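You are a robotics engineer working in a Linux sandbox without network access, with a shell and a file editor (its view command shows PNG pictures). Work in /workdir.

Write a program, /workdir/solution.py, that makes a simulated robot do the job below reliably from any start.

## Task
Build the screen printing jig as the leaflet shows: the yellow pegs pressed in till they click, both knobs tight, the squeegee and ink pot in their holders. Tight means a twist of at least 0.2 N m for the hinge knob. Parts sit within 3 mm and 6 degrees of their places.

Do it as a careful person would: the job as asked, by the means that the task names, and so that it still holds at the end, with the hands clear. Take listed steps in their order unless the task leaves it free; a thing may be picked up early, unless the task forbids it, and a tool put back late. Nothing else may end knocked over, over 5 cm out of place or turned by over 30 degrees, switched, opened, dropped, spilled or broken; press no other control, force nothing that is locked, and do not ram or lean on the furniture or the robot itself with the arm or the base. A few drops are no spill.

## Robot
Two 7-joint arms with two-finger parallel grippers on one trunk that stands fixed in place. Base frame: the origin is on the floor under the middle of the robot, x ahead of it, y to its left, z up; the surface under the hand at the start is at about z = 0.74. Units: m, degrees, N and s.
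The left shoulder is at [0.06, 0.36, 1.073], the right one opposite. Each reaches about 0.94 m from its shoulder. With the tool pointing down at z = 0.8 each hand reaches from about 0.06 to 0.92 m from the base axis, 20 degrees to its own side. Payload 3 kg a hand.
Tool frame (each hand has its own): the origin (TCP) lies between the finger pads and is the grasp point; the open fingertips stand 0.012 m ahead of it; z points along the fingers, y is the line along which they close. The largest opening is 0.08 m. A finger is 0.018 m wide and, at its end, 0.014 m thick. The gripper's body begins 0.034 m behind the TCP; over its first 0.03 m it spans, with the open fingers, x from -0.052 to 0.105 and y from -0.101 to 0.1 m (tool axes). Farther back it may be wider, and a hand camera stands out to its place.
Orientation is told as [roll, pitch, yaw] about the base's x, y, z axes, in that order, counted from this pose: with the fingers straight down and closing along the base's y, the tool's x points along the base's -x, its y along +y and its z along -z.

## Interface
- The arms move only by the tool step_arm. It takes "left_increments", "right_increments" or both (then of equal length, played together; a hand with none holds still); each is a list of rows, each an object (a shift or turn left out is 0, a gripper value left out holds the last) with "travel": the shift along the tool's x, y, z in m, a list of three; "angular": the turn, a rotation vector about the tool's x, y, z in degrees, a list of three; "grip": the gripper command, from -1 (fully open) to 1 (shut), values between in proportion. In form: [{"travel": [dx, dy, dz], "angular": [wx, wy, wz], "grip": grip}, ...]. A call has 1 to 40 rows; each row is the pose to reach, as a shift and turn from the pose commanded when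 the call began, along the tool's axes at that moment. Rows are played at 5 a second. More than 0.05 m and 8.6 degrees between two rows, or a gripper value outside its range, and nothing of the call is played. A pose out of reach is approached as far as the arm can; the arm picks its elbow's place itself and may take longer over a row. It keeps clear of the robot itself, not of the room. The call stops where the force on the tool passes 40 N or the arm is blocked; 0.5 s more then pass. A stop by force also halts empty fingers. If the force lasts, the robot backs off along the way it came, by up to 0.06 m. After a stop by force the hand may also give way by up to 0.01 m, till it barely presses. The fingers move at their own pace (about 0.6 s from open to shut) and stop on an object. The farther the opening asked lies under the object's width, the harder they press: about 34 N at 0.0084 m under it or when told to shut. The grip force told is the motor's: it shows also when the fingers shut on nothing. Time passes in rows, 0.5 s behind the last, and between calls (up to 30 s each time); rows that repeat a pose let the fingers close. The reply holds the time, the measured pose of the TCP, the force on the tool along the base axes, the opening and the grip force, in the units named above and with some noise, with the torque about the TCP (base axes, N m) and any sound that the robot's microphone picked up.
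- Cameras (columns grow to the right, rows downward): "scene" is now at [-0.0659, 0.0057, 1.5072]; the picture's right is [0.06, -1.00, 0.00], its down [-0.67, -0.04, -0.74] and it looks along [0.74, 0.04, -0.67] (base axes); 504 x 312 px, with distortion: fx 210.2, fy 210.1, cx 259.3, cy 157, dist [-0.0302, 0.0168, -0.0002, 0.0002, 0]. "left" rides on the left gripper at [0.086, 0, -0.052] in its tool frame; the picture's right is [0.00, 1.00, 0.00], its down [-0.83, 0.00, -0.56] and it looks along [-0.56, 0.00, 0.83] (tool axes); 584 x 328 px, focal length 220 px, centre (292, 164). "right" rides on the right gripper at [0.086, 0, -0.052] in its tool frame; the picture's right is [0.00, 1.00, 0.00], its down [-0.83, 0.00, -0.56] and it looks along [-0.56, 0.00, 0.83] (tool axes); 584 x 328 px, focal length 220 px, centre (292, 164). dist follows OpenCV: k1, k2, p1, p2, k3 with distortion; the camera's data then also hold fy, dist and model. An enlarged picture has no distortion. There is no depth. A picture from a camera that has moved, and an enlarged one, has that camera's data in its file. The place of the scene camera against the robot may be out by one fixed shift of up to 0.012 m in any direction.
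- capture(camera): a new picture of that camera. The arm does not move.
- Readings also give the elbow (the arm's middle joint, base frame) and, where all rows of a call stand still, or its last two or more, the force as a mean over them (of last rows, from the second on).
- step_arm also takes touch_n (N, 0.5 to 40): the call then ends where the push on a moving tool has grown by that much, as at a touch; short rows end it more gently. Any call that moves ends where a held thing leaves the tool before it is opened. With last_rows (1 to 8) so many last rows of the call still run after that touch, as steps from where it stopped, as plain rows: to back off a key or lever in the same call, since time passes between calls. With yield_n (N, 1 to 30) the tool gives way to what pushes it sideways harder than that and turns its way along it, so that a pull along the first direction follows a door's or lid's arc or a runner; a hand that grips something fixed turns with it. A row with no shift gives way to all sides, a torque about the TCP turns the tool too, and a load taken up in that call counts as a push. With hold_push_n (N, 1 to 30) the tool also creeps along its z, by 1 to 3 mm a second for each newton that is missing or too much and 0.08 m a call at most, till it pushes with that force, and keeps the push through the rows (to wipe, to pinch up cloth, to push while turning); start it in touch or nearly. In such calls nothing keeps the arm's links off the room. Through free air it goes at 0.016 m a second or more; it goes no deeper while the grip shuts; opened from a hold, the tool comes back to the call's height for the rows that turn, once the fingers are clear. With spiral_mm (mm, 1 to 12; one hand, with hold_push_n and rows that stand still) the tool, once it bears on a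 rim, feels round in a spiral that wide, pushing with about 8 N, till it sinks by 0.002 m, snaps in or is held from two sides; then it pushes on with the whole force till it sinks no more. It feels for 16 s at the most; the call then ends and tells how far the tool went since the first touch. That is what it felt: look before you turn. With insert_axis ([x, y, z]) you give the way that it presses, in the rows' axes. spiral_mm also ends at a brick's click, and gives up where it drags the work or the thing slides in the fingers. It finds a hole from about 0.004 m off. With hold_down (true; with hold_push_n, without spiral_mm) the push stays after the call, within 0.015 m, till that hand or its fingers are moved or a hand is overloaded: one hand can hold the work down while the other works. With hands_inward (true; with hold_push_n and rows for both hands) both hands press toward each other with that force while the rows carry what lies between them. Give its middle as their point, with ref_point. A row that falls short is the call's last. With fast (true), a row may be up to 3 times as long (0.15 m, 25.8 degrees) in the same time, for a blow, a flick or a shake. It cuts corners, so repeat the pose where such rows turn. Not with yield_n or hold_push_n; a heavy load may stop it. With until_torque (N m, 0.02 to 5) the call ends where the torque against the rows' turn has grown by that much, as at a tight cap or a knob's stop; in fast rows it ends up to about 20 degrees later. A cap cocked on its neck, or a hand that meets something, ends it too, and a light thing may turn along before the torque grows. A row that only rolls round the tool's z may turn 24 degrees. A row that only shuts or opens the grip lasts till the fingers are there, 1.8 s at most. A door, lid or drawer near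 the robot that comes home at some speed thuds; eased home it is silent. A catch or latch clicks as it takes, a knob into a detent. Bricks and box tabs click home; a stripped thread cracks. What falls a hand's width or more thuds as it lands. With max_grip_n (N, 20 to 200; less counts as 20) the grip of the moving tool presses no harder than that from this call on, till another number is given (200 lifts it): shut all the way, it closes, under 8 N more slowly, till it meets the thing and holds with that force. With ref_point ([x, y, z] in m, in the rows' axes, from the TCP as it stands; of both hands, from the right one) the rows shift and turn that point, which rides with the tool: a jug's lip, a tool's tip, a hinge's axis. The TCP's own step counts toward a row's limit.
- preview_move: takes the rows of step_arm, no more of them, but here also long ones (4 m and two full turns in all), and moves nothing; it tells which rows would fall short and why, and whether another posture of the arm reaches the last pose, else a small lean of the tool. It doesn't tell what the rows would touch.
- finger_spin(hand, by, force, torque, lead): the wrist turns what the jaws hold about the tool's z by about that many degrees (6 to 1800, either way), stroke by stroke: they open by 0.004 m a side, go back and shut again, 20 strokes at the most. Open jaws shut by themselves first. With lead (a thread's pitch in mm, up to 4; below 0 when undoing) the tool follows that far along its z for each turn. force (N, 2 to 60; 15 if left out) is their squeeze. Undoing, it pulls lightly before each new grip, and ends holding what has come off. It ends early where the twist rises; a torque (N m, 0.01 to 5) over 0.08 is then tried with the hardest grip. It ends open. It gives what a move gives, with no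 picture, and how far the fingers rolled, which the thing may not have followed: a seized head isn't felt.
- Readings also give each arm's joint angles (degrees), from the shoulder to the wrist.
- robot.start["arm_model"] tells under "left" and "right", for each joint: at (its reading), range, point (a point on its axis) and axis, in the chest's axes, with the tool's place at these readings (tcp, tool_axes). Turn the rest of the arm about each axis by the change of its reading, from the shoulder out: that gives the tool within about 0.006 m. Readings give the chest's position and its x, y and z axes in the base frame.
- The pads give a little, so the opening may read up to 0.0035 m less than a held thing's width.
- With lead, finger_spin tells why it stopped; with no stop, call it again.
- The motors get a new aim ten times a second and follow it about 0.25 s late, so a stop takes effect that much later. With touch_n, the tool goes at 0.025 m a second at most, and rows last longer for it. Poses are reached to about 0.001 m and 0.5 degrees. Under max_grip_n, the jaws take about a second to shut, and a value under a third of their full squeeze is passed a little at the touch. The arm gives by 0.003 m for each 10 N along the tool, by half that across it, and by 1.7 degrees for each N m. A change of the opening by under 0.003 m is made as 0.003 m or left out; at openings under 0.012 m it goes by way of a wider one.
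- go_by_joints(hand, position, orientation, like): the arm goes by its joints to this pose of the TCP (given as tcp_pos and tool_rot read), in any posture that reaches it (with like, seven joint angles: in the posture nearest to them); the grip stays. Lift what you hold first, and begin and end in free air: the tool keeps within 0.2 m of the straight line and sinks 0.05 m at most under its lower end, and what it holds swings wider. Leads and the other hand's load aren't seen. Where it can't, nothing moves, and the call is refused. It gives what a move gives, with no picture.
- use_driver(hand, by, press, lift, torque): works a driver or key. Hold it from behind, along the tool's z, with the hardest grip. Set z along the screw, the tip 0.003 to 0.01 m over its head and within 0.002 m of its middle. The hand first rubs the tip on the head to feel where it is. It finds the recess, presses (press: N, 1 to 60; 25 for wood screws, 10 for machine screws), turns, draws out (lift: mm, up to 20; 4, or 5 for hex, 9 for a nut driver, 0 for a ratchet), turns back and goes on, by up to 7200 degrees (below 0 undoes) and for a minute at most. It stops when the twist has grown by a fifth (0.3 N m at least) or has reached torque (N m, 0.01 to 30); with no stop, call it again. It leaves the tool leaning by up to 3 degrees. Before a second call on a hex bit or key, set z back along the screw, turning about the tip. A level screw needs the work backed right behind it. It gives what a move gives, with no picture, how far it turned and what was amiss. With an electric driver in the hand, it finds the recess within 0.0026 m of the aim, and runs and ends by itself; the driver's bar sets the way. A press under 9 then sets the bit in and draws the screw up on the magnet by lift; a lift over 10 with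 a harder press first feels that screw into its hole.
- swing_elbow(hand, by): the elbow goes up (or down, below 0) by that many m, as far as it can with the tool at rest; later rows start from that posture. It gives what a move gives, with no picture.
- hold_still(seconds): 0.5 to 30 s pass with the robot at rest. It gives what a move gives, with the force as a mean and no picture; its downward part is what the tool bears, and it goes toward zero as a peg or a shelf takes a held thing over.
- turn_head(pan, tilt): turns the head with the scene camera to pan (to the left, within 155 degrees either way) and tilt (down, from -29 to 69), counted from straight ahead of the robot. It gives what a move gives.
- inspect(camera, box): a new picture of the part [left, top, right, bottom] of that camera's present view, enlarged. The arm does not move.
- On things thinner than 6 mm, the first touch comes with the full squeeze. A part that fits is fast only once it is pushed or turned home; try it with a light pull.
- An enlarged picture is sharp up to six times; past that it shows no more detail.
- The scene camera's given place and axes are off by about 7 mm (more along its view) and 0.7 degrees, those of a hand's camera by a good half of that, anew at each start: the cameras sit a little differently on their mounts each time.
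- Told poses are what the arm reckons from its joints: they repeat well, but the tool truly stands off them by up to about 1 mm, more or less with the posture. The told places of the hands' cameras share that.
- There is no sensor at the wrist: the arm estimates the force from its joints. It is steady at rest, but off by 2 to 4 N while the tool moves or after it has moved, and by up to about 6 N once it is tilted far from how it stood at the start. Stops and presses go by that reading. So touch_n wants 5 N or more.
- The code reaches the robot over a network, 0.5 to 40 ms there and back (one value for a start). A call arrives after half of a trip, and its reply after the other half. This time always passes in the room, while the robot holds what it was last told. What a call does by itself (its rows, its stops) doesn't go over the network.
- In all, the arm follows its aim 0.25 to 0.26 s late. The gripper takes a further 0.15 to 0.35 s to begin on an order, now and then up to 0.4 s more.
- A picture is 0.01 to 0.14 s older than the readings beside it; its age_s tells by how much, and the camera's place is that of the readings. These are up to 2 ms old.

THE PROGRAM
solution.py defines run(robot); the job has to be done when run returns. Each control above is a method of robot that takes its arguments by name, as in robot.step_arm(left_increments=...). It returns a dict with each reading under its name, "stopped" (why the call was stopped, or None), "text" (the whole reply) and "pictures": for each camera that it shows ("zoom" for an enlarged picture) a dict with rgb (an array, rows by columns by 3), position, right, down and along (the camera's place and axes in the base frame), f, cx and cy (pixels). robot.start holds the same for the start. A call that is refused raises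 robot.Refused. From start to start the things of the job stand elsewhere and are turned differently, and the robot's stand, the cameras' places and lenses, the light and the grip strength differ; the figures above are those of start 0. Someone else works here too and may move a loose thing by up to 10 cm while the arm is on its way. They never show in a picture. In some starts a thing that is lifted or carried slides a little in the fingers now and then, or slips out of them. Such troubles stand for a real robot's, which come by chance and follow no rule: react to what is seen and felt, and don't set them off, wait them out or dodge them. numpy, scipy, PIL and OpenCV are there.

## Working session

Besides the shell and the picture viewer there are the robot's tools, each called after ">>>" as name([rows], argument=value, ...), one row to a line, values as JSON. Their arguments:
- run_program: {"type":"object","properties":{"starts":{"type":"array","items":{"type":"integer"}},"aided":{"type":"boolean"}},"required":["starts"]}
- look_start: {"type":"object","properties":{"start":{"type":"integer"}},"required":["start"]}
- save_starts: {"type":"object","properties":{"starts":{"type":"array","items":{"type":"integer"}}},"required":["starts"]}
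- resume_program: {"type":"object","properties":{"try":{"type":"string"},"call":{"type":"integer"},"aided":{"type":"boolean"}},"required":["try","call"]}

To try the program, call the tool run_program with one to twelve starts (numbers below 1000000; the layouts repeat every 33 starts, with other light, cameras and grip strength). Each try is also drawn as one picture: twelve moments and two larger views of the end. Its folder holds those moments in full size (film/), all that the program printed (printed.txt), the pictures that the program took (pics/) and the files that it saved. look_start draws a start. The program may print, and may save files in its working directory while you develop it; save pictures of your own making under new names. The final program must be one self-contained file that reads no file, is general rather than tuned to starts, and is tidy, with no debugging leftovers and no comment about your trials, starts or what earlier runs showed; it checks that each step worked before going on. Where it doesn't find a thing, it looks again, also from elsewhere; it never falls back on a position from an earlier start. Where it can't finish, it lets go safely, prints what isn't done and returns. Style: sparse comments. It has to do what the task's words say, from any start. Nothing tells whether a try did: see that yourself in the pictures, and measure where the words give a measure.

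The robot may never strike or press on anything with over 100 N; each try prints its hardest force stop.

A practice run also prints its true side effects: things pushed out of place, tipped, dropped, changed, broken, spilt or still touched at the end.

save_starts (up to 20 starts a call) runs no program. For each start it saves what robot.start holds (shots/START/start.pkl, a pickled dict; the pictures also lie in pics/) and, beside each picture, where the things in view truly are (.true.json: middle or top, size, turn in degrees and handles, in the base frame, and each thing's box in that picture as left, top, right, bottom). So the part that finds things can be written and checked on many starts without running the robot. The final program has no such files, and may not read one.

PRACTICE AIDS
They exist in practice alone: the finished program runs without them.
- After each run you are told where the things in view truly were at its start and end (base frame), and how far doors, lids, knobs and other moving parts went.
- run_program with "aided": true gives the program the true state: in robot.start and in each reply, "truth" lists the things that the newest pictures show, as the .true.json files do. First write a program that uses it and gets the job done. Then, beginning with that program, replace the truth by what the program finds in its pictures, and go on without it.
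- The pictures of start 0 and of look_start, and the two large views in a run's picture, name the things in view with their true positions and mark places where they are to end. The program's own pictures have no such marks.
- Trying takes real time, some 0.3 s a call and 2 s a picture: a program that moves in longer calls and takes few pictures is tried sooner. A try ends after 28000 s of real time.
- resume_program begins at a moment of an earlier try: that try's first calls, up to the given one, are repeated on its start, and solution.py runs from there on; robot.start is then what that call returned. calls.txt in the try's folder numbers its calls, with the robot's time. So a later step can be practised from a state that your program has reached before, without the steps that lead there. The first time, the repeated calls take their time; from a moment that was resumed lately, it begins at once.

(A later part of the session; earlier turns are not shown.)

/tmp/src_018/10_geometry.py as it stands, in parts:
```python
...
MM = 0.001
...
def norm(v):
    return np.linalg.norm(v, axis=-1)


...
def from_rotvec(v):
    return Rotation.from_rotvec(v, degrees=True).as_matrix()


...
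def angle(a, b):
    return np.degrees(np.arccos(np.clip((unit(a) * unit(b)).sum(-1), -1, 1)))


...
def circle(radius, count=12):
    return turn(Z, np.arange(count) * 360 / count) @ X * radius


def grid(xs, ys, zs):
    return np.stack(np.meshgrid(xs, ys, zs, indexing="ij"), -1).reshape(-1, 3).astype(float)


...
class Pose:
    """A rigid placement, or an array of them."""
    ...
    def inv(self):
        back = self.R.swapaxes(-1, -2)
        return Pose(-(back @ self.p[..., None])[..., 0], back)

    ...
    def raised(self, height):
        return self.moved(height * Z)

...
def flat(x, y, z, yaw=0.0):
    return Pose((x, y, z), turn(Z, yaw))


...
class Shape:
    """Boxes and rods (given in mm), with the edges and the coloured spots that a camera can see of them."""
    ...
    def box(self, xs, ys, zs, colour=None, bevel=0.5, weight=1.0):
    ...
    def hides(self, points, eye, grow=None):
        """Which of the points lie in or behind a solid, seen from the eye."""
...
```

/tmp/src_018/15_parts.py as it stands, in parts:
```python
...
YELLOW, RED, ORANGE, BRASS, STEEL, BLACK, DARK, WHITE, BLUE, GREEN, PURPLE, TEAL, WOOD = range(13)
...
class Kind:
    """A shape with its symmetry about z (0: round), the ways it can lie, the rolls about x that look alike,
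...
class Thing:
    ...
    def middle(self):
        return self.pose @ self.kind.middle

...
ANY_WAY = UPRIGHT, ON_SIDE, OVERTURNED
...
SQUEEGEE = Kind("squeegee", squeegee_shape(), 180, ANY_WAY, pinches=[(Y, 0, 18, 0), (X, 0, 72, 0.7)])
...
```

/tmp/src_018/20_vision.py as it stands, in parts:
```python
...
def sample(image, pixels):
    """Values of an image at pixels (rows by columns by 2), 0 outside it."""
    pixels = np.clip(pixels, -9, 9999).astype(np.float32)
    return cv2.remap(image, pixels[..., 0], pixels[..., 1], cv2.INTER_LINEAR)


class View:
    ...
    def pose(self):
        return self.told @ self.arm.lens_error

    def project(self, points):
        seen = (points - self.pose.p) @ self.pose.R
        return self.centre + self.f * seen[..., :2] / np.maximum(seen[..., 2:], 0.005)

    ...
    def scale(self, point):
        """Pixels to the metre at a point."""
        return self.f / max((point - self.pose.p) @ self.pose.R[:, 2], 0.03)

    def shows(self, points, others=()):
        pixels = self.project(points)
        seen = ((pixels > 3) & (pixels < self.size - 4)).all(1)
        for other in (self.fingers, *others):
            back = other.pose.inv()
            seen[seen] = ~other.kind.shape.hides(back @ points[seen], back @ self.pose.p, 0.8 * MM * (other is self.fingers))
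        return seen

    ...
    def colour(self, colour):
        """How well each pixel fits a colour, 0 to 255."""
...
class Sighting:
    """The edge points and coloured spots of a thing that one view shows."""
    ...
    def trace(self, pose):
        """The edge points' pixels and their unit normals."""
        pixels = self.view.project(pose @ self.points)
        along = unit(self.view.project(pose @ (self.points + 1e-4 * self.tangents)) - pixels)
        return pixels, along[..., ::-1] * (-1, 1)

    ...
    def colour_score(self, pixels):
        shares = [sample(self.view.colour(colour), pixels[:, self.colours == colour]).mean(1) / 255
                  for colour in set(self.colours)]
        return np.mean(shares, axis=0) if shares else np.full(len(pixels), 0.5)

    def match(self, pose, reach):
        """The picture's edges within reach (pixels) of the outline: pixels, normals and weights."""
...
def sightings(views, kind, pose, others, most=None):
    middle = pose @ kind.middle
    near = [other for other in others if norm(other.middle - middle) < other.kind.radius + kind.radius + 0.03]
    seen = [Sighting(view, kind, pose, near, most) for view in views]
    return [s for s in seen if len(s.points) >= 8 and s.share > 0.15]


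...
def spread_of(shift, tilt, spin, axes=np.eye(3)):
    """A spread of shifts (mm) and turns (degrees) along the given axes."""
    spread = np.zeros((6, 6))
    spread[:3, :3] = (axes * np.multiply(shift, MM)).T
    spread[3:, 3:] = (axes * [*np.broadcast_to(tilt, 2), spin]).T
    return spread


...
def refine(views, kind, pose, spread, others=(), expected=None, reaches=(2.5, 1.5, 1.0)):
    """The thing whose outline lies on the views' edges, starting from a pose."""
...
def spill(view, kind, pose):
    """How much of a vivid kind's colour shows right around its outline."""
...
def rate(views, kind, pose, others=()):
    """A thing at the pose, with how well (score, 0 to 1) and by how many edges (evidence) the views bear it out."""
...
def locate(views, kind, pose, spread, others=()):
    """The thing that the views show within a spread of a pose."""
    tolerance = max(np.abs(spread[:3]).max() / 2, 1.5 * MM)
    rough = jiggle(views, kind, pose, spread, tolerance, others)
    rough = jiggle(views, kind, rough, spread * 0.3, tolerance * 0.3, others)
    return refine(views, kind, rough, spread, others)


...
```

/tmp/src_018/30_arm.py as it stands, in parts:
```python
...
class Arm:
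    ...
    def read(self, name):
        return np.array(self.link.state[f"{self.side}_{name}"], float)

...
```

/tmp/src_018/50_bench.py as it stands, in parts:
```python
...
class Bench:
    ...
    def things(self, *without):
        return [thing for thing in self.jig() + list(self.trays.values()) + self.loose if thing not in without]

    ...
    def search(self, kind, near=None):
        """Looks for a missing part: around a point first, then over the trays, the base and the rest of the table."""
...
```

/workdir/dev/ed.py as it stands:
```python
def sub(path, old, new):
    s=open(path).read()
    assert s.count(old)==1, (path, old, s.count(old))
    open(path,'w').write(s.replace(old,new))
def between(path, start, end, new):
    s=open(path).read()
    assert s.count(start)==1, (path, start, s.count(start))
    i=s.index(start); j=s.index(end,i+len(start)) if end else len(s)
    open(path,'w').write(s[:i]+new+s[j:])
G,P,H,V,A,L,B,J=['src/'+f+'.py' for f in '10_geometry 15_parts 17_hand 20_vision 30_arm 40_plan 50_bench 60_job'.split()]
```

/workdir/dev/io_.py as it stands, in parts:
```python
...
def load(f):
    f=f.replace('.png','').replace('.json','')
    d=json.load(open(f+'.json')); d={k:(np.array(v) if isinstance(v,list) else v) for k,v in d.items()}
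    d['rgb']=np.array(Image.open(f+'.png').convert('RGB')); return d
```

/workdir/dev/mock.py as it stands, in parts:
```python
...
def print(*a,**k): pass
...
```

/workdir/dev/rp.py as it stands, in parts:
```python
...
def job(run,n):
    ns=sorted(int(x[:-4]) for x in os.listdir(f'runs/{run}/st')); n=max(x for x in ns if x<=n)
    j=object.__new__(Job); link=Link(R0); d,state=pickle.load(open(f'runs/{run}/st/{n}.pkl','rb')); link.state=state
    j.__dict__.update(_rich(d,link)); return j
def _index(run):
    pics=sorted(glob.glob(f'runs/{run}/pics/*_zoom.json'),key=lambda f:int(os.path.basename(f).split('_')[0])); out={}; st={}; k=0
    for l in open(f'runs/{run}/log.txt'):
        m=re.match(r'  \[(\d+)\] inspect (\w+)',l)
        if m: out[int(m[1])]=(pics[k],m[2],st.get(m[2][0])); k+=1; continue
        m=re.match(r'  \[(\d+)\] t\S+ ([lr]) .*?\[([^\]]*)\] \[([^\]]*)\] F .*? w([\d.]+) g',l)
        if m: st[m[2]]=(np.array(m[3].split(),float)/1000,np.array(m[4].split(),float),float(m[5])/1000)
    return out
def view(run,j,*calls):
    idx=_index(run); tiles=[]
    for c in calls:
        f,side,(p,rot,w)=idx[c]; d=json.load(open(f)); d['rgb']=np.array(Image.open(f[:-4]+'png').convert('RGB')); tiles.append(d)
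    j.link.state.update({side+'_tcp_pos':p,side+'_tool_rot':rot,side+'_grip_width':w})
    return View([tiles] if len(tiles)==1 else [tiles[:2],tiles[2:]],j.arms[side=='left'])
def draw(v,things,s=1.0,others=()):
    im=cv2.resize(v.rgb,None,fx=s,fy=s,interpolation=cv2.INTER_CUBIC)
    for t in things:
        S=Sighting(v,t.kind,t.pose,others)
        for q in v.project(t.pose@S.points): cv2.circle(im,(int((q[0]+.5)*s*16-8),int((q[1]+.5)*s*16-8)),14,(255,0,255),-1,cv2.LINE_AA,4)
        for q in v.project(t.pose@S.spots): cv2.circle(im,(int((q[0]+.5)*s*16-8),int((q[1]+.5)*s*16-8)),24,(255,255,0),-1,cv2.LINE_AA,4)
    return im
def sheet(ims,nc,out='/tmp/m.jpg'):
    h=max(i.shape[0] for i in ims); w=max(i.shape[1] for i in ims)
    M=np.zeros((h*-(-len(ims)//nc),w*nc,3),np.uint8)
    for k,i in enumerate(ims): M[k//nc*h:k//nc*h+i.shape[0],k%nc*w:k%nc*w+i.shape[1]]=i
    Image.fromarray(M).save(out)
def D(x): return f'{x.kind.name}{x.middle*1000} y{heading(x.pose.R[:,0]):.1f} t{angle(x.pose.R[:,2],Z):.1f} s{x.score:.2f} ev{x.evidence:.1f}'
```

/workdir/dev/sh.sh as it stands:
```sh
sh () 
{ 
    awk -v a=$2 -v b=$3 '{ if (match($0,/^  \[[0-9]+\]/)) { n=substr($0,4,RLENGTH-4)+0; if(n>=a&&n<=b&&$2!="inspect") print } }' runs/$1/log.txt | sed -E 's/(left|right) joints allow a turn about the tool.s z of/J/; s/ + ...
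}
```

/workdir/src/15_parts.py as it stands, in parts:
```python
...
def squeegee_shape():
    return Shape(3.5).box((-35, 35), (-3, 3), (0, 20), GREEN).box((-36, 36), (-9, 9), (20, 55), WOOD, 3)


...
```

```bash
cd /workdir; cat > /tmp/a.py <<'E'
exec(open('dev/rp.py').read())
run='018_start14'; j=job(run,535)
sq=[t for t in j.loose if t.kind is SQUEEGEE][0]; j.loose.remove(sq); others=j.things()
def parts(views,t):
    out=''
    for s in sightings(views,t.kind,t.pose,others):
        slack=max(0.6*MM*s.view.scale(t.middle),1.0); px,n,w=s.match(t.pose,2.5*slack); err=((px-s.trace(t.pose)[0])*n).sum(1)/slack
        out+=f' [share{s.share:.2f} w{w.sum()/s.weights.sum():.2f} near{(w/(1+err**4)).sum()/s.weights.sum():.2f} col{s.colour_score(s.view.project(t.pose@s.spots)[None])[0]:.2f} n{len(s.spots)} {set(s.colours)} spill{spill(s.view,t.kind,t.pose):.2f}]'
    return out
for calls in ((538,540),(548,550)):
    vs=[view(run,j,c) for c in calls]
    true=flat(0.8662,-0.3295,0.7483,92)
    for name,t in (('hint',rate(vs,SQUEEGEE,sq.pose,others)),('hintref',refine(vs,SQUEEGEE,sq.pose,spread_of(5,10,10),others)),('true',refine(vs,SQUEEGEE,true,spread_of((2,2,.3),.3,2),others))):
        print(name,D(t),parts(vs,t))
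    sheet([draw(v,[t],1.3) for v in vs],2) if calls[0]==538 else 0
E
python3 /tmp/a.py; for r in runs/01[678]_start*; do echo $r $(grep -a "examine squeegee" $r/ev.txt | head -1 | cut -d' ' -f5-); done
```

```text
hint squeegee[ 865.97 -328.87  774.91] y91.4 t0.3 s0.43 ev10.8  [share0.76 w0.85 near0.73 col0.50 n18 {np.int64(9), np.int64(12)} spill0.00] [share0.76 w0.79 near0.39 col0.50 n20 {np.int64(9), np.int64(12)} spill0.00]
hintref squeegee[ 866.75 -329.36  773.69] y91.8 t1.0 s0.48 ev17.7  [share0.75 w0.83 near0.67 col0.50 n16 {np.int64(9), np.int64(12)} spill0.00] [share0.73 w0.80 near0.46 col0.50 n17 {np.int64(9), np.int64(12)} spill0.00]
true squeegee[ 866.14 -329.55  775.67] y92.1 t0.2 s0.47 ev16.2  [share0.76 w0.85 near0.66 col0.50 n19 {np.int64(9), np.int64(12)} spill0.00] [share0.76 w0.83 near0.51 col0.50 n20 {np.int64(9), np.int64(12)} spill0.00]
hint squeegee[ 865.97 -328.87  774.91] y91.4 t0.3 s0.56 ev29.4  [share0.76 w0.86 near0.74 col1.00 n12 {np.int64(12)} spill0.00] [share0.76 w0.83 near0.42 col0.50 n16 {np.int64(9), np.int64(12)} spill0.00]
hintref squeegee[ 866.68 -328.99  773.18] y91.7 t1.6 s0.69 ev45.4  [share0.73 w0.87 near0.71 col1.00 n10 {np.int64(12)} spill0.00] [share0.73 w0.83 near0.52 col1.00 n10 {np.int64(12)} spill0.00]
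true squeegee[ 866.   -329.24  775.58] y91.9 t0.5 s0.56 ev28.8  [share0.76 w0.86 near0.66 col1.00 n12 {np.int64(12)} spill0.00] [share0.76 w0.83 near0.53 col0.50 n15 {np.int64(9), np.int64(12)} spill0.00]
runs/016_start0 squeegee[857.5 -256.6 755.1] y60.2 t91.3 s0.74 e[0.5 0.4 -1.9]
runs/016_start1 squeegee[802.1 -196.7 755.9] y-147.9 t98.5 s0.81 e[0.1 0.3 -1.1]
runs/016_start12 = examine squeegee[813.4 -184.7 774.5] y89.5 t0.1 s0.71 e[1.4 0.3 -2.5]
runs/016_start4 squeegee[885.6 -470.5 756.0] y55.5 t90.2 s0.82 e[0.6 -0.5 -1.0]
runs/016_start5 squeegee[755.0 -337.0 760.2] y-104.1 t72.7 s0.91 e[-0.0 -0.0 -0.8]
runs/016_start6 squeegee[890.6 -323.0 777.0] y160.7 t0.2 s0.86 e[0.6 1.0 2.0]
runs/016_start7 squeegee[919.8 -440.2 773.7] y111.3 t0.3 s0.75 e[1.8 -0.2 -1.3]
runs/017_start10 squeegee[869.1 -316.9 772.8] y164.7 t0.5 s0.78 e[0.1 -0.9 -2.2]
runs/017_start11 squeegee[877.2 -529.2 748.9] y31.8 t91.2 s0.91 e[1.2 0.8 -1.1]
runs/017_start13 squeegee[866.8 -282.1 754.4] y86.6 t91.2 s0.68 e[0.8 0.9 -2.6]
runs/017_start2 squeegee[797.0 -173.3 773.8] y10.2 t0.6 s0.78 e[0.0 -0.3 -1.2]
runs/017_start3 squeegee[870.1 -390.9 756.3] y115.2 t90.1 s0.83 e[1.1 -0.9 -0.7]
runs/017_start39 squeegee[889.5 -324.1 776.1] y160.7 t0.1 s0.81 e[-0.5 -0.1 1.1]
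runs/017_start8 squeegee[874.7 -265.0 773.5] y1.1 t0.1 s0.72 e[0.7 -0.0 -1.5]
runs/018_start14 squeegee[860.1 -333.2 792.8] y95.2 t10.3 s0.49
runs/018_start15 squeegee[872.8 -164.1 775.2] y173.6 t0.1 s0.88
runs/018_start16 squeegee[862.6 -335.1 773.6] y89.7 t0.1 s0.63
runs/018_start17 squeegee[777.9 -445.0 773.6] y65.3 t1.2 s0.70
runs/018_start18 squeegee[916.2 -276.7 774.3] y20.8 t0.2 s0.93
runs/018_start19 squeegee[858.4 -313.7 773.8] y117.1 t0.2 s0.65
runs/018_start41 squeegee[873.8 -266.0 775.6] y1.2 t0.3 s0.76
```

View /tmp/m.jpg

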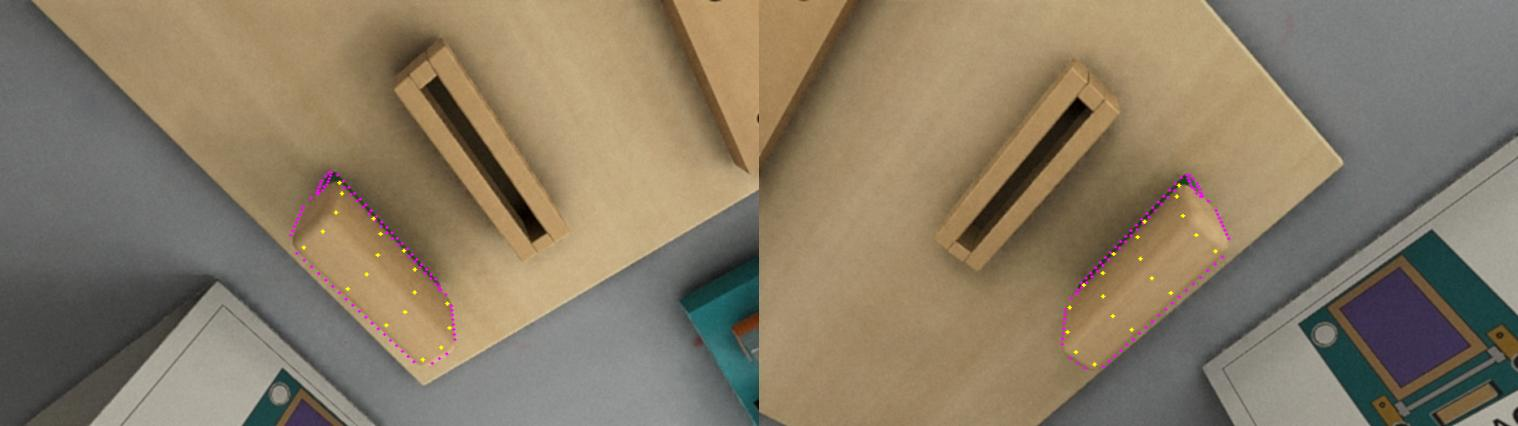

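```bash
cd /workdir; ls runs/018_start18/ov | tail -12 | tr '\n' ' '; grep -a "squeegee" runs/018_start18/ev.txt | cut -c1-150; grep -a "squeegee" runs/016_start5/ev.txt | cut -c1-150 | head -8; python3 - <<'E'
import json,glob
d=json.load(open(glob.glob('shots/14/pics/*scene*.true.json')[0]))
items=d if isinstance(d,list) else d.get('things',d)
print([t for t in items if 'squee' in t['name']])
E
```

```text
0601_sits.jpg 0606_exam.jpg 0616_base.jpg 0616_hand.jpg 0623_base.jpg 0623_sits.jpg 0630_base.jpg 0632_base.jpg 0634_base.jpg 0634_sits.jpg 0636_base.jpg 0636_sits.jpg       squeegee[915.1 -276.4 774.7] y20.8 t0.3 s0.83
601 t1350 SNAP work_on squeegee mem313
606 t1362 = examine squeegee[916.2 -276.7 774.3] y20.8 t0.2 s0.93 
606 t1362 > pick  squeegee[916.2 -276.7 774.3] y20.8 t0.2 s0.93 R seat c1.8 w18 tilt23 at[-20 0 44] z[0.4 0.0 -0.9]
611 t1372  = grip w18.0 squeegee[916.6 -276.1 774.6] y20.7 t0.2 s0.97 
616 t1378  = look_in_hand squeegee[788.2 -53.2 825.1] y89.7 t0.5 s0.97 in [-2.5 0.2 46.9][0.2 -157.5 0.2] 
623 t1393 = sits True squeegee[788.2 -53.6 784.8] y90.1 t1.4 s0.91 
636 t1415  = sits True squeegee[879.2 -39.9 784.4] y92.1 t1.3 s0.93 
      squeegee[753.9 -336.8 761.2] y-104.4 t72.9 s0.85 e[-1.1 0.2 0.2]
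628 t1443 SNAP work_on squeegee mem316
633 t1455 = examine squeegee[755.0 -337.0 760.2] y-104.1 t72.7 s0.91 e[-0.0 -0.0 -0.8] 
633 t1455 > pick  squeegee[755.0 -337.0 760.2] y-104.1 t72.7 s0.91 e[-0.0 -0.0 -0.8] R seat c3.6 w72 tilt28 at[0 -8 38] z[0.0 0.7 -0.7]
638 t1465  = grip w72.0 squeegee[755.5 -337.6 760.3] y74.5 t73.1 s0.61 e[0.5 -1.6 -0.7] 
644 t1476  = look_in_hand squeegee[767.2 -51.9 822.9] y-90.0 t0.4 s0.99 e[-0.8 0.1 -1.1] in [-22.4 0.2 30.7][100.8 100.6 41.4] 
650 t1487 = sits True squeegee[768.7 -52.7 783.5] y-90.0 t0.2 s0.99 e[-1.3 -0.7 -0.5] 
907 t1944 SNAP work_on squeegee mem316
[{'name': 'tag squeegee', 'centre': [0.866, -0.33, 0.775], 'size': [0.072, 0.018, 0.055], 'yaw': 92.0, 'tilt': 0, 'foot_top_z': [0.748, 0.803]}]
```

```bash
cd /workdir; cat > dev/o_sq.py <<'E'
exec(open('dev/rp.py').read())
def collect():
    data=[]
    for d in sorted(glob.glob('runs/01[678]_start*')):
        run=d[5:]; ev=open(d+'/ev.txt',errors='ignore').read()
        m=re.search(r'^(\d+) t\d+ +SNAP work_on squeegee.*\n(?:.*\n)*?(\d+) t\d+ += examine squeegee',ev,re.M)
        if not m: continue
        j=job(run,int(m[1])); idx=_index(run); calls=[c for c in idx if int(m[1])<c<=int(m[2])][-2:]
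        sq=[t for t in j.loose if t.kind is SQUEEGEE]
        if not sq: continue
        j.loose.remove(sq[0]); vs=[view(run,j,c) for c in calls]
        m2=re.search(r'^(\d+) t\d+ += sits True squeegee',ev,re.M)
        data.append((run,vs,sq[0].pose,j.things(),j))
    return data
E
cat > /tmp/a.py <<'E'
exec(open('dev/o_sq.py').read())
data=collect(); print(len(data))
def make(b=3,L=36,W=9,z0=20,z1=55,bl=35,bw=3):
    return Kind('squeegee',Shape(3.5).box((-bl,bl),(-bw,bw),(0,z0+1),GREEN).box((-L,L),(-W,W),(z0,z1),WOOD,b),180,ANY_WAY)
def near(vs,k,pose,others):
    a=b=0
    for s in sightings(vs,k,pose,others):
        slack=max(0.6*MM*s.view.scale(pose@k.middle),1.0); px,n,w=s.match(pose,2.5*slack); err=((px-s.trace(pose)[0])*n).sum(1)/slack
        a+=(w/(1+err**2)).sum(); b+=s.weights.sum()
    return a/max(b,1)
poses={}
for run,vs,pose,others,j in data:
    t=refine(vs,SQUEEGEE,pose,spread_of(3,3,3),others); poses[run]=t.pose if t.score>0.45 else None
def test(**kw):
    k=make(**kw); out=[]; z=[]
    for run,vs,pose,others,j in data:
        if poses[run] is None: continue
        t=refine(vs,k,poses[run],spread_of(3,3,3),others); out.append(near(vs,k,t.pose,others))
        if t.pose.R[2,2]>0.9: z.append(t.pose.p[2]*1000)
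    print(kw,f'{np.mean(out):.3f} min{np.min(out):.2f}',np.round(z,1),flush=True); return np.mean(out)
for b in (3,4,5,6,7): test(b=b)
E
python3 /tmp/a.py
```

```text
21
{'b': 3} 0.584 min0.42 [746.2 748.2 746.3 745.6 746.2 747.2 746.  746.2 747.7 746.2 746.1 746.9 746.3 746.6]
{'b': 4} 0.754 min0.57 [747.3 749.4 747.5 747.2 748.1 748.5 747.3 747.6 748.9 748.8 747.9 748.3 747.3 748.3]
{'b': 5} 0.678 min0.57 [747.7 750.8 748.7 748.4 749.8 749.9 749.7 748.9 749.9 750.2 748.9 749.7 748.9 750. ]
{'b': 6} 0.573 min0.41 [748.2 750.9 749.8 748.4 751.2 749.8 750.7 749.4 750.7 751.9 750.5 751.2 749.4 750.5]
{'b': 7} 0.520 min0.33 [748.  751.9 751.3 750.3 750.1 750.9 750.8 751.4 751.1 753.  751.9 752.1 750.1 751.3]
```

```bash
cd /workdir; sed -i 's/^for b in (3,4,5,6,7).*$//' /tmp/a.py; cat >> /tmp/a.py <<'E'
for kw in (dict(b=4.25),dict(b=4.5),dict(b=4.25,L=35.5),dict(b=4.25,L=36.5),dict(b=4.25,W=8.6),dict(b=4.25,W=9.4),dict(b=4.25,z0=19),dict(b=4.25,z0=21),dict(b=4.25,z1=54),dict(b=4.25,z1=56),dict(b=4.25,bl=34.5),dict(b=4.25,bl=35.5),dict(b=4.25,bw=2.5),dict(b=4.25,bw=3.5)): test(**kw)
E
python3 /tmp/a.py | cut -c1-150
```

```text
21
{'b': 4.25} 0.764 min0.57 [747.4 749.8 747.8 747.5 748.5 748.7 748.1 748.  749.1 749.2 748.3 748.6 747.7 748.7]
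{'b': 4.5} 0.750 min0.57 [747.5 750.1 748.1 747.9 748.9 749.  748.4 748.3 749.4 749.5 748.4 748.9 748.2 749.1]
{'b': 4.25, 'L': 35.5} 0.694 min0.56 [748.6 750.6 749.1 748.  749.  749.7 749.  749.  749.8 750.2 748.5 749.2 749.2 749.4]
{'b': 4.25, 'L': 36.5} 0.662 min0.50 [746.1 748.8 747.1 746.5 748.1 747.5 746.4 747.  748.4 748.1 747.3 747.9 746.9 748.1]
{'b': 4.25, 'W': 8.6} 0.639 min0.50 [747.2 749.8 748.6 747.5 750.  748.8 750.1 748.8 751.  750.4 749.3 750.6 748.2 750.5]
{'b': 4.25, 'W': 9.4} 0.623 min0.44 [746.9 748.6 747.1 745.5 746.6 747.6 746.5 747.  748.  746.8 745.9 746.7 746.3 747. ]
{'b': 4.25, 'z0': 19} 0.764 min0.61 [747.6 749.6 747.7 747.4 748.1 748.7 748.1 748.  749.1 749.5 748.1 748.3 747.9 748.5]
{'b': 4.25, 'z0': 21} 0.733 min0.56 [747.  749.9 748.5 747.8 748.9 748.9 747.5 747.8 749.2 748.9 747.5 748.8 747.3 748.8]
{'b': 4.25, 'z1': 54} 0.729 min0.61 [747.9 750.8 749.3 748.6 749.7 749.5 748.5 748.5 750.2 749.8 748.2 749.8 749.  749.8]
{'b': 4.25, 'z1': 56} 0.719 min0.54 [746.7 748.7 746.7 746.4 747.2 747.7 747.1 747.1 748.  748.5 747.4 747.3 747.  747.5]
{'b': 4.25, 'bl': 34.5} 0.767 min0.59 [747.6 749.9 748.4 747.5 748.6 748.9 748.1 748.1 749.4 749.2 748.2 748.8 748.  748.8]
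{'b': 4.25, 'bl': 35.5} 0.733 min0.56 [747.3 749.6 747.4 747.5 748.5 748.5 747.6 748.  749.  749.2 748.3 748.5 747.4 748.6]
{'b': 4.25, 'bw': 2.5} 0.779 min0.61 [747.6 749.9 748.  747.6 748.4 748.9 748.1 748.  749.4 749.2 748.3 748.9 748.1 748.6]
{'b': 4.25, 'bw': 3.5} 0.739 min0.61 [747.4 749.7 747.6 747.6 748.5 748.6 748.  747.9 748.9 749.2 748.1 748.5 747.5 748.6]
```

```bash
cd /workdir; cat > /tmp/b.py <<'E'
exec(open('dev/o_sq.py').read())
data=[]
for run,vs,pose,others,j in collect():
    ev=open(f'runs/{run}/ev.txt',errors='ignore').read()
    if abs(pose.R[2,2])<0.5: data.append((run,vs,pose,others))
    for m in list(re.finditer(r'^(\d+) t\d+ += look_in_hand squeegee.* in \[(.*?)\]\[(.*?)\] *\n.*follow_base',ev,re.M))[:1]:
        v=view(run,j,int(m[1])-1); data.append((run,[v],v.arm.pose@Pose(np.array(m[2].split(),float)/1000,from_rotvec(np.array(m[3].split(),float))),[]))
print(len(data))
def make(b=4.2,L=36,W=9,z0=19.5,z1=55,bl=35,bw=3,bb=0.5):
    return Kind('squeegee',Shape(3.5).box((-bl,bl),(-bw,bw),(0,z0+1),GREEN,bb).box((-L,L),(-W,W),(z0,z1),WOOD,b),180,ANY_WAY)
def near(vs,k,pose,others):
    a=b=0
    for s in sightings(vs,k,pose,others):
        slack=max(0.4*MM*s.view.scale(pose@k.middle),1.0); px,n,w=s.match(pose,3*slack); err=((px-s.trace(pose)[0])*n).sum(1)/slack
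        a+=(w/(1+err**2)).sum(); b+=s.weights.sum()
    return a/max(b,1)
def test(**kw):
    k=make(**kw); out=[]
    for run,vs,pose,others in data:
        t=refine(vs,k,pose,spread_of(2,2,2),others); out.append(near(vs,k,t.pose,others))
    print(kw,f'{np.mean(out):.3f} min{np.min(out):.2f}',flush=True); return np.mean(out)
for kw in (dict(),dict(bw=2.5),dict(bw=2),dict(bb=1),dict(bb=1.4),dict(bl=34.5),dict(bl=35.5),dict(bl=34.5,bw=2.5),dict(z0=19),dict(z0=20),dict(z0=18.5),dict(b=4),dict(b=4.5)): test(**kw)
sheet([draw(vs[0],[refine(vs,make(),pose,spread_of(2,2,2),others)],1.0) for run,vs,pose,others in data[:6]],3)
E
python3 /tmp/b.py | cut -c1-150
```

```text
27
{} 0.830 min0.15
{'bw': 2.5} 0.789 min0.24
{'bw': 2} 0.763 min0.23
{'bb': 1} 0.837 min0.20
{'bb': 1.4} 0.844 min0.21
{'bl': 34.5} 0.835 min0.16
{'bl': 35.5} 0.797 min0.17
{'bl': 34.5, 'bw': 2.5} 0.788 min0.23
{'z0': 19} 0.828 min0.14
{'z0': 20} 0.828 min0.16
{'z0': 18.5} 0.825 min0.14
{'b': 4} 0.831 min0.15
{'b': 4.5} 0.821 min0.15
```

```bash
cd /workdir; python3 - <<'E'
exec(open('dev/ed.py').read())
sub(P,"    return Shape(3.5).box((-35, 35), (-3, 3), (0, 20), GREEN).box((-36, 36), (-9, 9), (20, 55), WOOD, 3)",
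"    return Shape(3.5).box((-35, 35), (-3, 3), (0, 21), GREEN, 1.2).box((-36, 36), (-9, 9), (19.7, 55), WOOD, 4.1)")
E
cat > /tmp/c.py <<'E'
exec(open('dev/o_sq.py').read())
dense=np.vstack([grid(np.linspace(-30,30,9),(-4,0,4),55),grid(np.linspace(-30,30,9),(-9,9),(26,32,38,44,50)),grid((-36,36),(-4,0,4),(26,32,38,44,50))])*MM
def dark(vs,t,others):
    out=[]
    for v in vs:
        eye=t.pose.inv()@v.pose.p; p=dense[~SQUEEGEE.shape.hides(dense,eye)]; p=p[v.shows(t.pose@p,others)]
        if len(p): out.append((sample(v.colour(DARK),v.project(t.pose@p)[None]).mean()/255,sample(v.colour(WOOD),v.project(t.pose@p)[None]).mean()/255))
    return np.round(out,2).tolist()
for run,vs,pose,others,j in collect():
    t=refine(vs,SQUEEGEE,pose,spread_of(5,10,10),others)
    stand=j.trays['right'].pose@flat(0.07,0.06,0.002,90)
    line=f'{run[2:]:10} true t{angle(t.pose.R[:,2],Z):.0f} z{t.middle[2]*1000:.1f} s{t.score:.2f} ev{t.evidence:.0f} {dark(vs,t,others)}'
    if norm(stand@SQUEEGEE.middle-t.middle)>0.02 and sum(s.share for s in sightings(vs,SQUEEGEE,stand,others))>0.5:
        ph=max((locate(vs,SQUEEGEE,stand.raised(dz),spread_of(4,10,2),others) for dz in (0,-0.008,-0.016)),key=lambda t:t.evidence)
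        line+=f' | phantom t{angle(ph.pose.R[:,2],Z):.0f} z{ph.middle[2]*1000:.1f} s{ph.score:.2f} ev{ph.evidence:.0f} {dark(vs,ph,others)}'
    print(line,flush=True)
E
python3 /tmp/c.py
```

```text
6_start0   true t90 z755.9 s0.64 ev58 [[0.04, 1.0], [0.0, 1.0]] | phantom t8 z758.4 s0.70 ev18 [[0.21, 0.87], [0.23, 0.84]]
6_start1   true t81 z755.2 s0.28 ev-16 [[0.12, 0.88], [0.07, 0.89]] | phantom t36 z775.5 s0.43 ev11 [[0.18, 0.9], [0.15, 0.88]]
6_start12  true t0 z775.1 s0.81 ev58 [[0.0, 1.0], [0.0, 1.0]]
6_start4   true t90 z757.0 s0.69 ev68 [[0.0, 1.0], [0.0, 0.99]] | phantom t29 z763.2 s0.69 ev26 [[0.1, 0.91], [0.17, 0.9]]
6_start5   true t73 z761.4 s0.90 ev100 [[0.01, 1.0], [0.0, 1.0]] | phantom t34 z774.3 s0.42 ev5 [[0.19, 0.91], [0.08, 0.94]]
6_start6   true t0 z777.1 s0.86 ev83 [[0.0, 1.0], [0.0, 1.0]] | phantom t26 z761.8 s0.64 ev19 [[0.08, 0.93], [0.14, 0.89]]
6_start7   true t0 z775.4 s0.79 ev59 [[0.0, 0.97], [0.0, 1.0]] | phantom t17 z754.9 s0.59 ev15 [[0.11, 0.91], [0.32, 0.89]]
7_start10  true t1 z774.9 s0.79 ev57 [[0.02, 1.0], [0.0, 1.0]] | phantom t13 z772.4 s0.61 ev27 [[0.15, 0.89], [0.17, 0.91]]
7_start11  true t92 z750.1 s0.80 ev97 [[0.0, 1.0], [0.0, 0.86]]
7_start13  true t92 z755.0 s0.62 ev54 [[0.07, 1.0], [0.0, 1.0]] | phantom t16 z770.0 s0.56 ev23 [[0.33, 0.81], [0.46, 0.76]]
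7_start2   true t1 z775.7 s0.64 ev51 [[0.0, 0.99], [0.0, 1.0]] | phantom t30 z778.7 s0.43 ev8 [[0.22, 0.92], [0.12, 0.97]]
7_start3   true t89 z757.3 s0.71 ev72 [[0.01, 0.99], [0.0, 1.0]] | phantom t2 z770.8 s0.78 ev39 [[0.15, 0.89], [0.09, 0.92]]
7_start39  true t0 z776.2 s0.82 ev74 [[0.0, 1.0], [0.0, 1.0]] | phantom t6 z769.6 s0.57 ev16 [[0.16, 0.93], [0.11, 0.96]]
7_start8   true t0 z775.6 s0.72 ev66 [[0.16, 1.0], [0.0, 1.0]] | phantom t25 z769.6 s0.44 ev6 [[0.3, 0.96], [0.09, 0.92]]
8_start14  true t0 z775.4 s0.49 ev19 [[0.0, 1.0], [0.0, 0.99]] | phantom t20 z762.9 s0.67 ev23 [[0.28, 0.8], [0.21, 0.82]]
8_start15  true t0 z776.7 s0.89 ev85 [[0.0, 1.0], [0.0, 0.99]] | phantom t11 z779.7 s0.48 ev17 [[0.12, 0.96], [0.07, 0.93]]
8_start16  true t2 z776.6 s0.75 ev49 [[0.01, 0.99], [0.0, 1.0]]
8_start17  true t1 z775.4 s0.72 ev50 [[0.0, 0.98], [0.0, 0.99]] | phantom t14 z770.7 s0.39 ev4 [[0.06, 0.96], [0.29, 0.81]]
8_start18  true t0 z776.1 s0.94 ev93 [[0.0, 0.98], [0.0, 1.0]] | phantom t20 z752.9 s0.42 ev7 [[0.0, 1.0], [0.04, 0.99]]
8_start19  true t0 z775.6 s0.67 ev47 [[0.0, 0.99], [0.0, 0.99]] | phantom t14 z758.9 s0.73 ev29 [[0.26, 0.82], [0.21, 0.87]]
8_start41  true t1 z776.0 s0.85 ev89 [[0.0, 0.99], [0.0, 0.99]] | phantom t28 z772.0 s0.43 ev7 [[0.5, 0.71], [0.3, 0.86]]
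```

```bash
cd /workdir; python3 - <<'E'
import re,glob,numpy as np,collections
S=collections.defaultdict(list)
for f in glob.glob('runs/01[678]_start*/ev.txt'):
    for l in open(f,errors='ignore'):
        m=re.search(r'= (examine|grip w\S+|look_in_hand|sits True) ([a-z ]+)\[.*? s(\d\.\d\d)',l)
        if m: S[m[2],m[1].split()[0]].append(float(m[3]))
for k in sorted({a for a,b in S}):
    print(f'{k:9}',' | '.join(f'{w} n{len(S[k,w])} '+' '.join(f'{x:.2f}' for x in np.percentile(S[k,w],[0,10,50])) for w in ('examine','grip','look_in_hand','sits') if S[k,w]))
E
grep -a -B3 -A6 "! pick the block" runs/018_start16/ev.txt | cut -c1-170;  grep -a -B6 -A12 "knob is not tight" runs/018_start17/ev.txt | cut -c1-170
```

```text
block     examine n44 0.60 0.64 0.70 | grip n42 0.71 0.80 0.85 | look_in_hand n42 0.61 0.75 0.91 | sits n42 0.71 0.76 0.82
bumper    examine n23 0.79 0.87 0.95 | grip n25 0.84 0.87 0.90 | look_in_hand n27 0.27 0.59 0.85 | sits n21 0.93 0.93 0.95
ink pot   examine n46 0.56 0.60 0.66 | grip n46 0.52 0.61 0.80 | look_in_hand n71 0.57 0.64 0.74 | sits n35 0.78 0.82 0.88
keeper    examine n45 0.78 0.83 0.88 | grip n44 0.72 0.93 0.96 | look_in_hand n42 0.58 0.82 0.94 | sits n42 0.83 0.93 0.96
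knob      examine n42 0.71 0.79 0.82 | grip n42 0.68 0.79 0.86 | look_in_hand n42 0.55 0.65 0.74 | sits n85 0.47 0.80 0.86
peg       examine n106 0.56 0.78 0.85 | grip n150 0.47 0.70 0.88 | look_in_hand n184 0.10 0.25 0.71 | sits n63 0.91 0.95 0.98
platen    examine n22 0.77 0.79 0.85 | grip n21 0.72 0.77 0.88 | look_in_hand n22 0.57 0.78 0.90 | sits n21 0.53 0.80 0.82
screen    examine n22 0.69 0.70 0.74 | grip n22 0.70 0.71 0.78 | look_in_hand n20 0.76 0.76 0.83 | sits n21 0.80 0.83 0.87
shim      examine n45 0.87 0.91 0.94 | grip n45 0.65 0.89 1.00 | look_in_hand n47 0.67 0.84 0.96 | sits n42 0.81 0.96 0.99
squeegee  examine n38 0.49 0.64 0.78 | grip n33 0.58 0.73 0.89 | look_in_hand n43 0.58 0.82 0.93 | sits n33 0.72 0.81 0.95
383 t668 SNAP work_on block mem316
390 t681 = examine block[676.3 255.9 759.4] y-0.2 t0.0 s0.67 
390 t681 > pick  block[676.3 255.9 759.4] y-0.2 t0.0 s0.67 L seat c0.3 w22 tilt8 at[-9 0 16] z[0.1 0.0 -1.0]
393 t686 ! pick the block is not where it was block[677.0 255.6 759.5] y-4.0 t0.5 s0.11
393 t686 > recover  
398 t696  = follow_base base[684.2 -103.5 773.2] y0.1 t0.0 s0.86 
398 t696 SNAP work_on block mem316
404 t707 = examine block[676.5 -398.2 759.4] y0.0 t0.2 s0.69 
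404 t707 > pick  block[676.5 -398.2 759.4] y0.0 t0.2 s0.69 R seat c0.1 w22 tilt0 at[-0 0 16] z[0.0 0.0 -1.0]
409 t716  = grip w21.8 block[676.1 -398.0 759.4] y179.8 t0.1 s0.87 
520 t1077 = sits True knob[778.5 -235.8 806.4] y-179.4 t0.8 s0.90 
520 t1077 SNAP work_on knob mem315
520 t1077 > tighten  seat[97 -85 42]
522 t1080  = follow_base base[681.0 -151.3 773.4] y0.2 t0.0 s0.50 
531 t1310   = follow_base base[680.7 -151.5 773.4] y0.1 t0.0 s0.89 
531 t1310  = sits True knob[778.0 -236.1 800.4] y0.4 t0.4 s0.86 
531 t1310 ! tighten the knob is not tight knob[778.0 -236.1 800.4] y0.4 t0.4 s0.86
531 t1310 > recover  
536 t1319  = follow_base base[680.4 -151.2 773.4] y0.1 t0.0 s0.83 
536 t1319 SNAP work_on knob mem315
536 t1319 > tighten  seat[97 -85 42]
538 t1321  = follow_base base[680.7 -151.6 773.4] y0.1 t0.0 s0.50 
544 t1370   = follow_base base[680.6 -151.2 773.4] y0.1 t0.0 s0.76 
544 t1370  = sits True knob[777.7 -236.0 800.3] y-0.1 t1.1 s0.90 
544 t1370 SNAP work_on ink pot mem315
551 t1386 = examine ink pot[647.3 12.1 770.7] y2.0 t0.4 s0.87 
551 t1386 > pick  ink pot[647.3 12.1 770.7] y2.0 t0.4 s0.87 R seat c0.0 w32 tilt0 at[-0 0 25] z[0.0 0.0 -1.0]
557 t1403  = grip w31.9 ink pot[646.4 11.6 770.7] y69.3 t0.4 s0.86 
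562 t1409  = look_in_hand ink pot[600.1 -242.2 801.8] y89.8 t0.6 s0.78 in [0.3 -0.0 25.0][-0.1 -179.3 0.1] 
```

```bash
cd /workdir; cat > /tmp/c.py <<'E'
exec(open('dev/o_sq.py').read())
def crop(v,t,others,k=3.0):
    px=v.project(t.corners); a=np.int32(np.maximum(px.min(0)-12,0)); b=np.int32(px.max(0)+12)
    k=min(520/(b-a)[0],400/(b-a)[1]); im=cv2.resize(v.rgb[a[1]:b[1],a[0]:b[0]],None,fx=k,fy=k,interpolation=cv2.INTER_CUBIC)
    s=Sighting(v,t.kind,t.pose,others)
    for q in v.project(t.pose@s.points): cv2.circle(im,tuple(np.int32(((q-a+.5)*k-.5)*16)),14,(255,0,255),-1,cv2.LINE_AA,4)
    for q,c in zip(v.project(t.pose@s.spots),s.colours): cv2.circle(im,tuple(np.int32(((q-a+.5)*k-.5)*16)),30,(255,255,0) if c==WOOD else (0,255,255),-1,cv2.LINE_AA,4)
    return im
ims=[]
for run,vs,pose,others,j in collect():
    if run in('017_start3','016_start4','018_start14'):
        t=refine(vs,SQUEEGEE,pose,spread_of(5,10,10),others); ims+=[crop(v,t,others) for v in vs]
        for s in sightings(vs,t.kind,t.pose,others):
            slack=max(0.6*MM*s.view.scale(t.middle),1.0); px,n,w=s.match(t.pose,2.5*slack); err=((px-s.trace(t.pose)[0])*n).sum(1)/slack
            print(run,f'[share{s.share:.2f} w{w.sum()/s.weights.sum():.2f} near{(w/(1+err**4)).sum()/s.weights.sum():.2f} col{s.colour_score(s.view.project(t.pose@s.spots)[None])[0]:.2f} spill{spill(s.view,t.kind,t.pose):.2f}]')
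sheet(ims[::2]+ims[1::2],3)
E
python3 /tmp/c.py
```

```text
016_start4 [share1.00 w0.96 near0.67 col0.98 spill0.00]
016_start4 [share1.00 w0.97 near0.81 col0.79 spill0.00]
017_start3 [share1.00 w0.93 near0.73 col0.78 spill0.00]
017_start3 [share1.00 w0.99 near0.81 col0.92 spill0.00]
018_start14 [share0.76 w0.85 near0.74 col0.50 spill0.00]
018_start14 [share0.76 w0.81 near0.58 col0.50 spill0.00]
```

View /tmp/m.jpg

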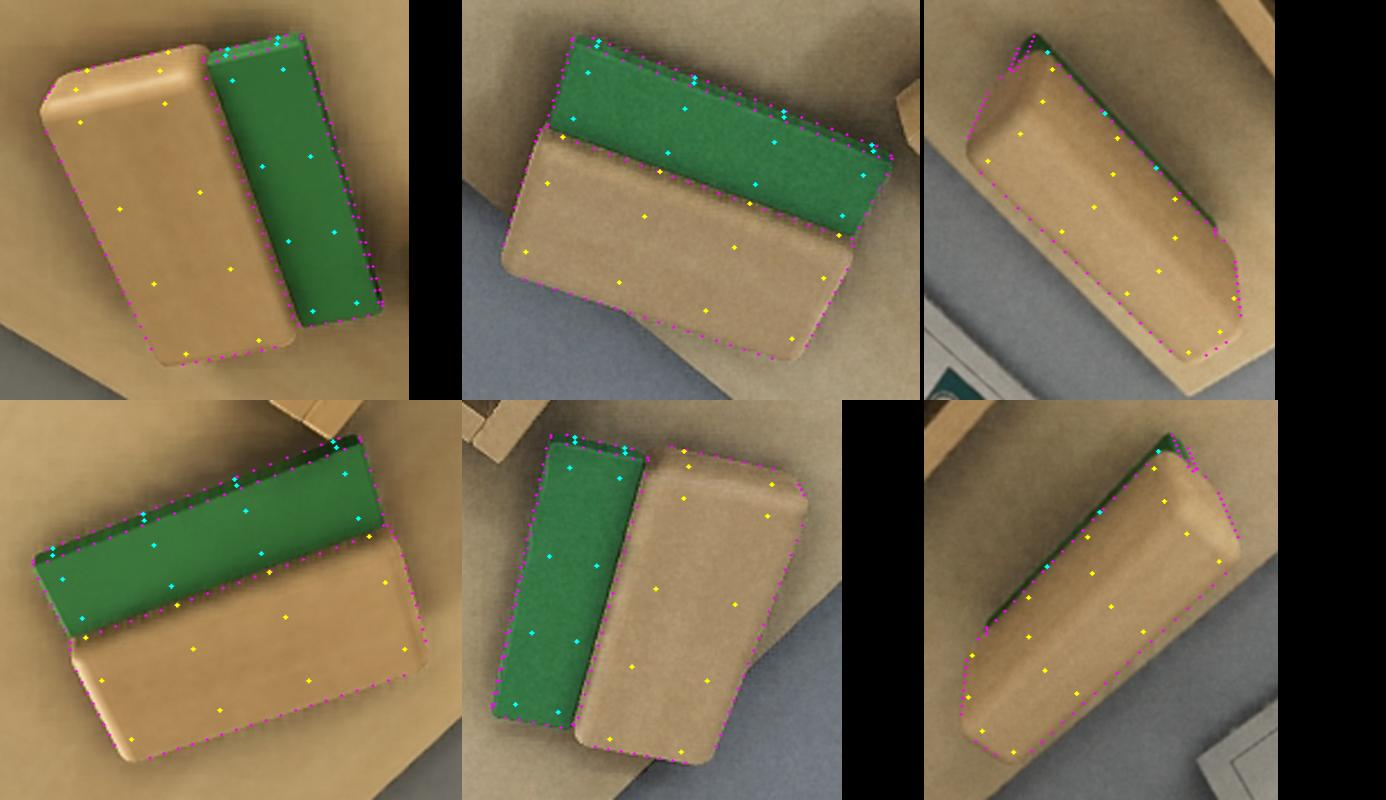

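```bash
cd /workdir; . dev/sh.sh; sh 018_start17 521 542 420 | grep -a -v "step_a"; for r in runs/018_start*; do echo $r $(grep -a -c finger_s $r/log.txt) $(grep -a "finger_s" $r/log.txt | sed 's/.*t[0-9]*(\([0-9.]*\)).*/\1/' | tr '\n' ' '); done; grep -a -h "! pick the .* not where" runs/01[678]_start*/ev.txt | grep -v squeegee | sed 's/.*not where it was//' | awk '{print $1,$NF,$(NF-1),$(NF-2),$(NF-3)}' | cut -c1-80
```

```text
 [524] t1148(147.8) r finger0 {'by': 1080, 'lead': 1, 'torque': 0.35} [ 777.9 -235.5 817.7] [ 0.1 0. -105.8] F [ 0.4 -1.4 -1.1] T [ 0. -0.07 -0.11] w41.2 g0 q24,52,-18,80,18,51,106 fingers rolled: 1060.0 | strokes: 7
 [525] t1210(149.7) r finger0 {'by': 1080, 'lead': 1, 'torque': 0.35} [ 777.9 -235.4 816.1] [ 0.1 -0.4 -106.5] F [1. 0.2 0.1] T [-0.27 0.22 0.1 ] w41.2 g0 q24,52,-18,80,18,51,107 fingers rolled: 900.0 | strokes: 6
 [526] t1248(85.5) r finger0 {'by': 1080, 'lead': 1, 'torque': 0.35} [ 777.8 -235.9 816.1] [ 0. -0.1 -30.6] F [ 1. -1.2 -1.1] T [0.05 0.04 0. ] w41.2 g0 q14,50,-5,81,5,49,38 fingers rolled: 245.0 | strokes: 4 | stopped: it turns too hard, or the strokes slip, at about 0.33 N m
 [527] t1308(131.6) r finger0 {'by': 1080, 'lead': 1, 'torque': 0.35} [ 777.7 -235.7 816.6] [ 0. 0. -100.4] F [ 0.4 -1. -0.4] T [-0.03 -0.06 0.01] w41.4 g0 q23,52,-17,80,18,51,101 fingers rolled: 790.0 | strokes: 5
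 [540] t1368(93.9) r finger0 {'by': 1080, 'lead': 1, 'torque': 0.35} [ 777.8 -235.8 814.1] [ 0. -0.3 35.6] F [ 0.6 -1.2 0.3] T [ 0.08 -0.06 0.04] w42.0 g0 q6,50,5,81,-5,49,-23 fingers rolled: 376.0 | strokes: 5 | stopped: the twist at the wrist rose to the torque asked for
runs/018_start14 0
runs/018_start15 0
runs/018_start16 0
runs/018_start17 0
runs/018_start18 0
runs/018_start19 0
runs/018_start41 0
block[628.8 s0.02 t0.1 y-2.4 759.7]
peg[812.3 s0.00 t90.0 y-115.8 755.8]
keeper[639.3 s0.01 t0.1 y-91.6 751.5]
peg[709.4 s0.00 t89.9 y150.1 755.7]
shim[727.7 0.8] -0.2 e[-0.3 s0.62
block[677.0 s0.11 t0.5 y-4.0 759.5]
```

```bash
cd /workdir; . dev/sh.sh; for r in runs/01[78]_start*; do echo "${r:5}: $(grep -a 'fingers rolled' $r/log.txt | sed 's/.*fingers rolled: \([0-9]*\)[^|]*| strokes: \([0-9]*\)/\1\/\2/; s/ | stopped: the twist at the wrist rose to the torque asked for/ OK;/; s/ | stopped: it turns too hard, or the strokes slip, at about/ SLIP/' | tr '\n' ' ') g$(grep -a -o ' g[2-4][0-9] ' $r/log.txt | head -1)"; done; sh 018_start41 1 700 200 | grep -a "finger0" | cut -c1-170; grep -a -i "knob" runs/018_start17/printed.txt | cut -c1-300 | head; cat runs/018_start17/calls.txt | sed -n 520,528p | cut -c1-200
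```

```text
017_start10: 1060/7 900/6 210/4 OK; 1060/7 900/6 462/5 OK;  g g21 
017_start11: 1060/7 900/6 254/4 OK; 1060/7 900/6 254/4 OK;  g g27 
017_start13: 1060/7 900/6 416/5 OK; 1060/7 900/6 199/5 OK;  g g25 
017_start2: 1050/7 900/6 209/4 OK; 1060/7 900/6 209/4 OK;  g g24 
017_start3: 1050/7 900/6 279/4 OK; 1070/7 890/6 416/5 OK;  g g31 
017_start39: 1050/7 900/6 210/4 OK; 1080/7 900/6 235/6 OK;  g g29 
017_start8: 1050/7 900/6 261/4 OK; 1070/7 890/6 237/5 OK;  g g31 
018_start14: 1060/7 890/6 483/7 OK; 1060/7 900/6 331/9 OK;  g g27 
018_start15: 1060/7 900/6 327/4 OK; 1060/7 890/6 329/6 OK;  g g28 
018_start16: 1050/7 900/6 209/5 OK; 1060/7 900/6 209/5 OK;  g g20 
018_start17: 1060/7 890/6 235/4 OK; 1060/7 900/6 245/4 SLIP 0.33 N m 790/5 376/5 OK;  g g21 
018_start18: 1060/7 890/6 246/5 OK; 1060/7 900/6 209/4 OK;  g g32 
018_start19: 1060/7 900/6 429/6 OK; 1060/7 900/6 210/4 OK;  g g30 
018_start41: 1050/7 900/6 469/5 OK; 1060/7 900/6 237/4 OK;  g g32 
 [527] t1005(166.3) r finger0 {'by': 1080, 'lead': 1, 'torque': 0.35} [782. -16.5 816.5] [ 1.7 0.4 -80.7] F [-1.7 -1.1 1.9] T [ 0.09 -0.09 0.02] w41.2 g0 q32,69,-13,48,13
 [528] t1070(156.1) r finger0 {'by': 1080, 'lead': 1, 'torque': 0.35} [780.7 -15.1 813.5] [ 1.4 0.3 -81.9] F [-0.6 -1.3 2.6] T [ 0.17 0.02 -0.01] w41.2 g0 q31,69,-11,47,1
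 [529] t1123(144.9) r finger0 {'by': 1080, 'lead': 1, 'torque': 0.35} [781. -17. 813.4] [ 0.3 -1. -12.6] F [-1.6 -1.4 2.6] T [ 0.14 0. -0.11] w40.9 g0 q26,69,-2,46,1,64,3
 [559] t1233(163.0) r finger0 {'by': 1080, 'lead': 1, 'torque': 0.35} [ 782.8 -186.5 815.3] [ -0.1 0.5 -102.1] F [ 0.9 -0.6 1. ] T [0.09 0.17 0.02] w41.2 g0 q27,55,-19,74
 [560] t1296(153.9) r finger0 {'by': 1080, 'lead': 1, 'torque': 0.35} [ 782.5 -186.5 811.7] [ 0.5 0.6 -102.6] F [ 0.8 -2.8 1.8] T [0.27 0.19 0.01] w41.2 g0 q26,55,-17,75,
 [561] t1335(88.3) r finger0 {'by': 1080, 'lead': 1, 'torque': 0.35} [ 782.3 -186.9 811.8] [ 0.2 -0.5 14.5] F [-1.3 -3.5 2.6] T [ 0.34 0.14 -0.02] w40.9 g0 q11,53,4,76,-3
Setback: the knob is not tight.
520 1077.1 s inspect
521 1079.6 s step_arm
522 1079.6 s inspect
523 1084.5 s step_arm
524 1148.3 s finger_spin
525 1209.9 s finger_spin
526 1247.9 s finger_spin
527 1307.6 s finger_spin
528 1308.4 s step_arm
```

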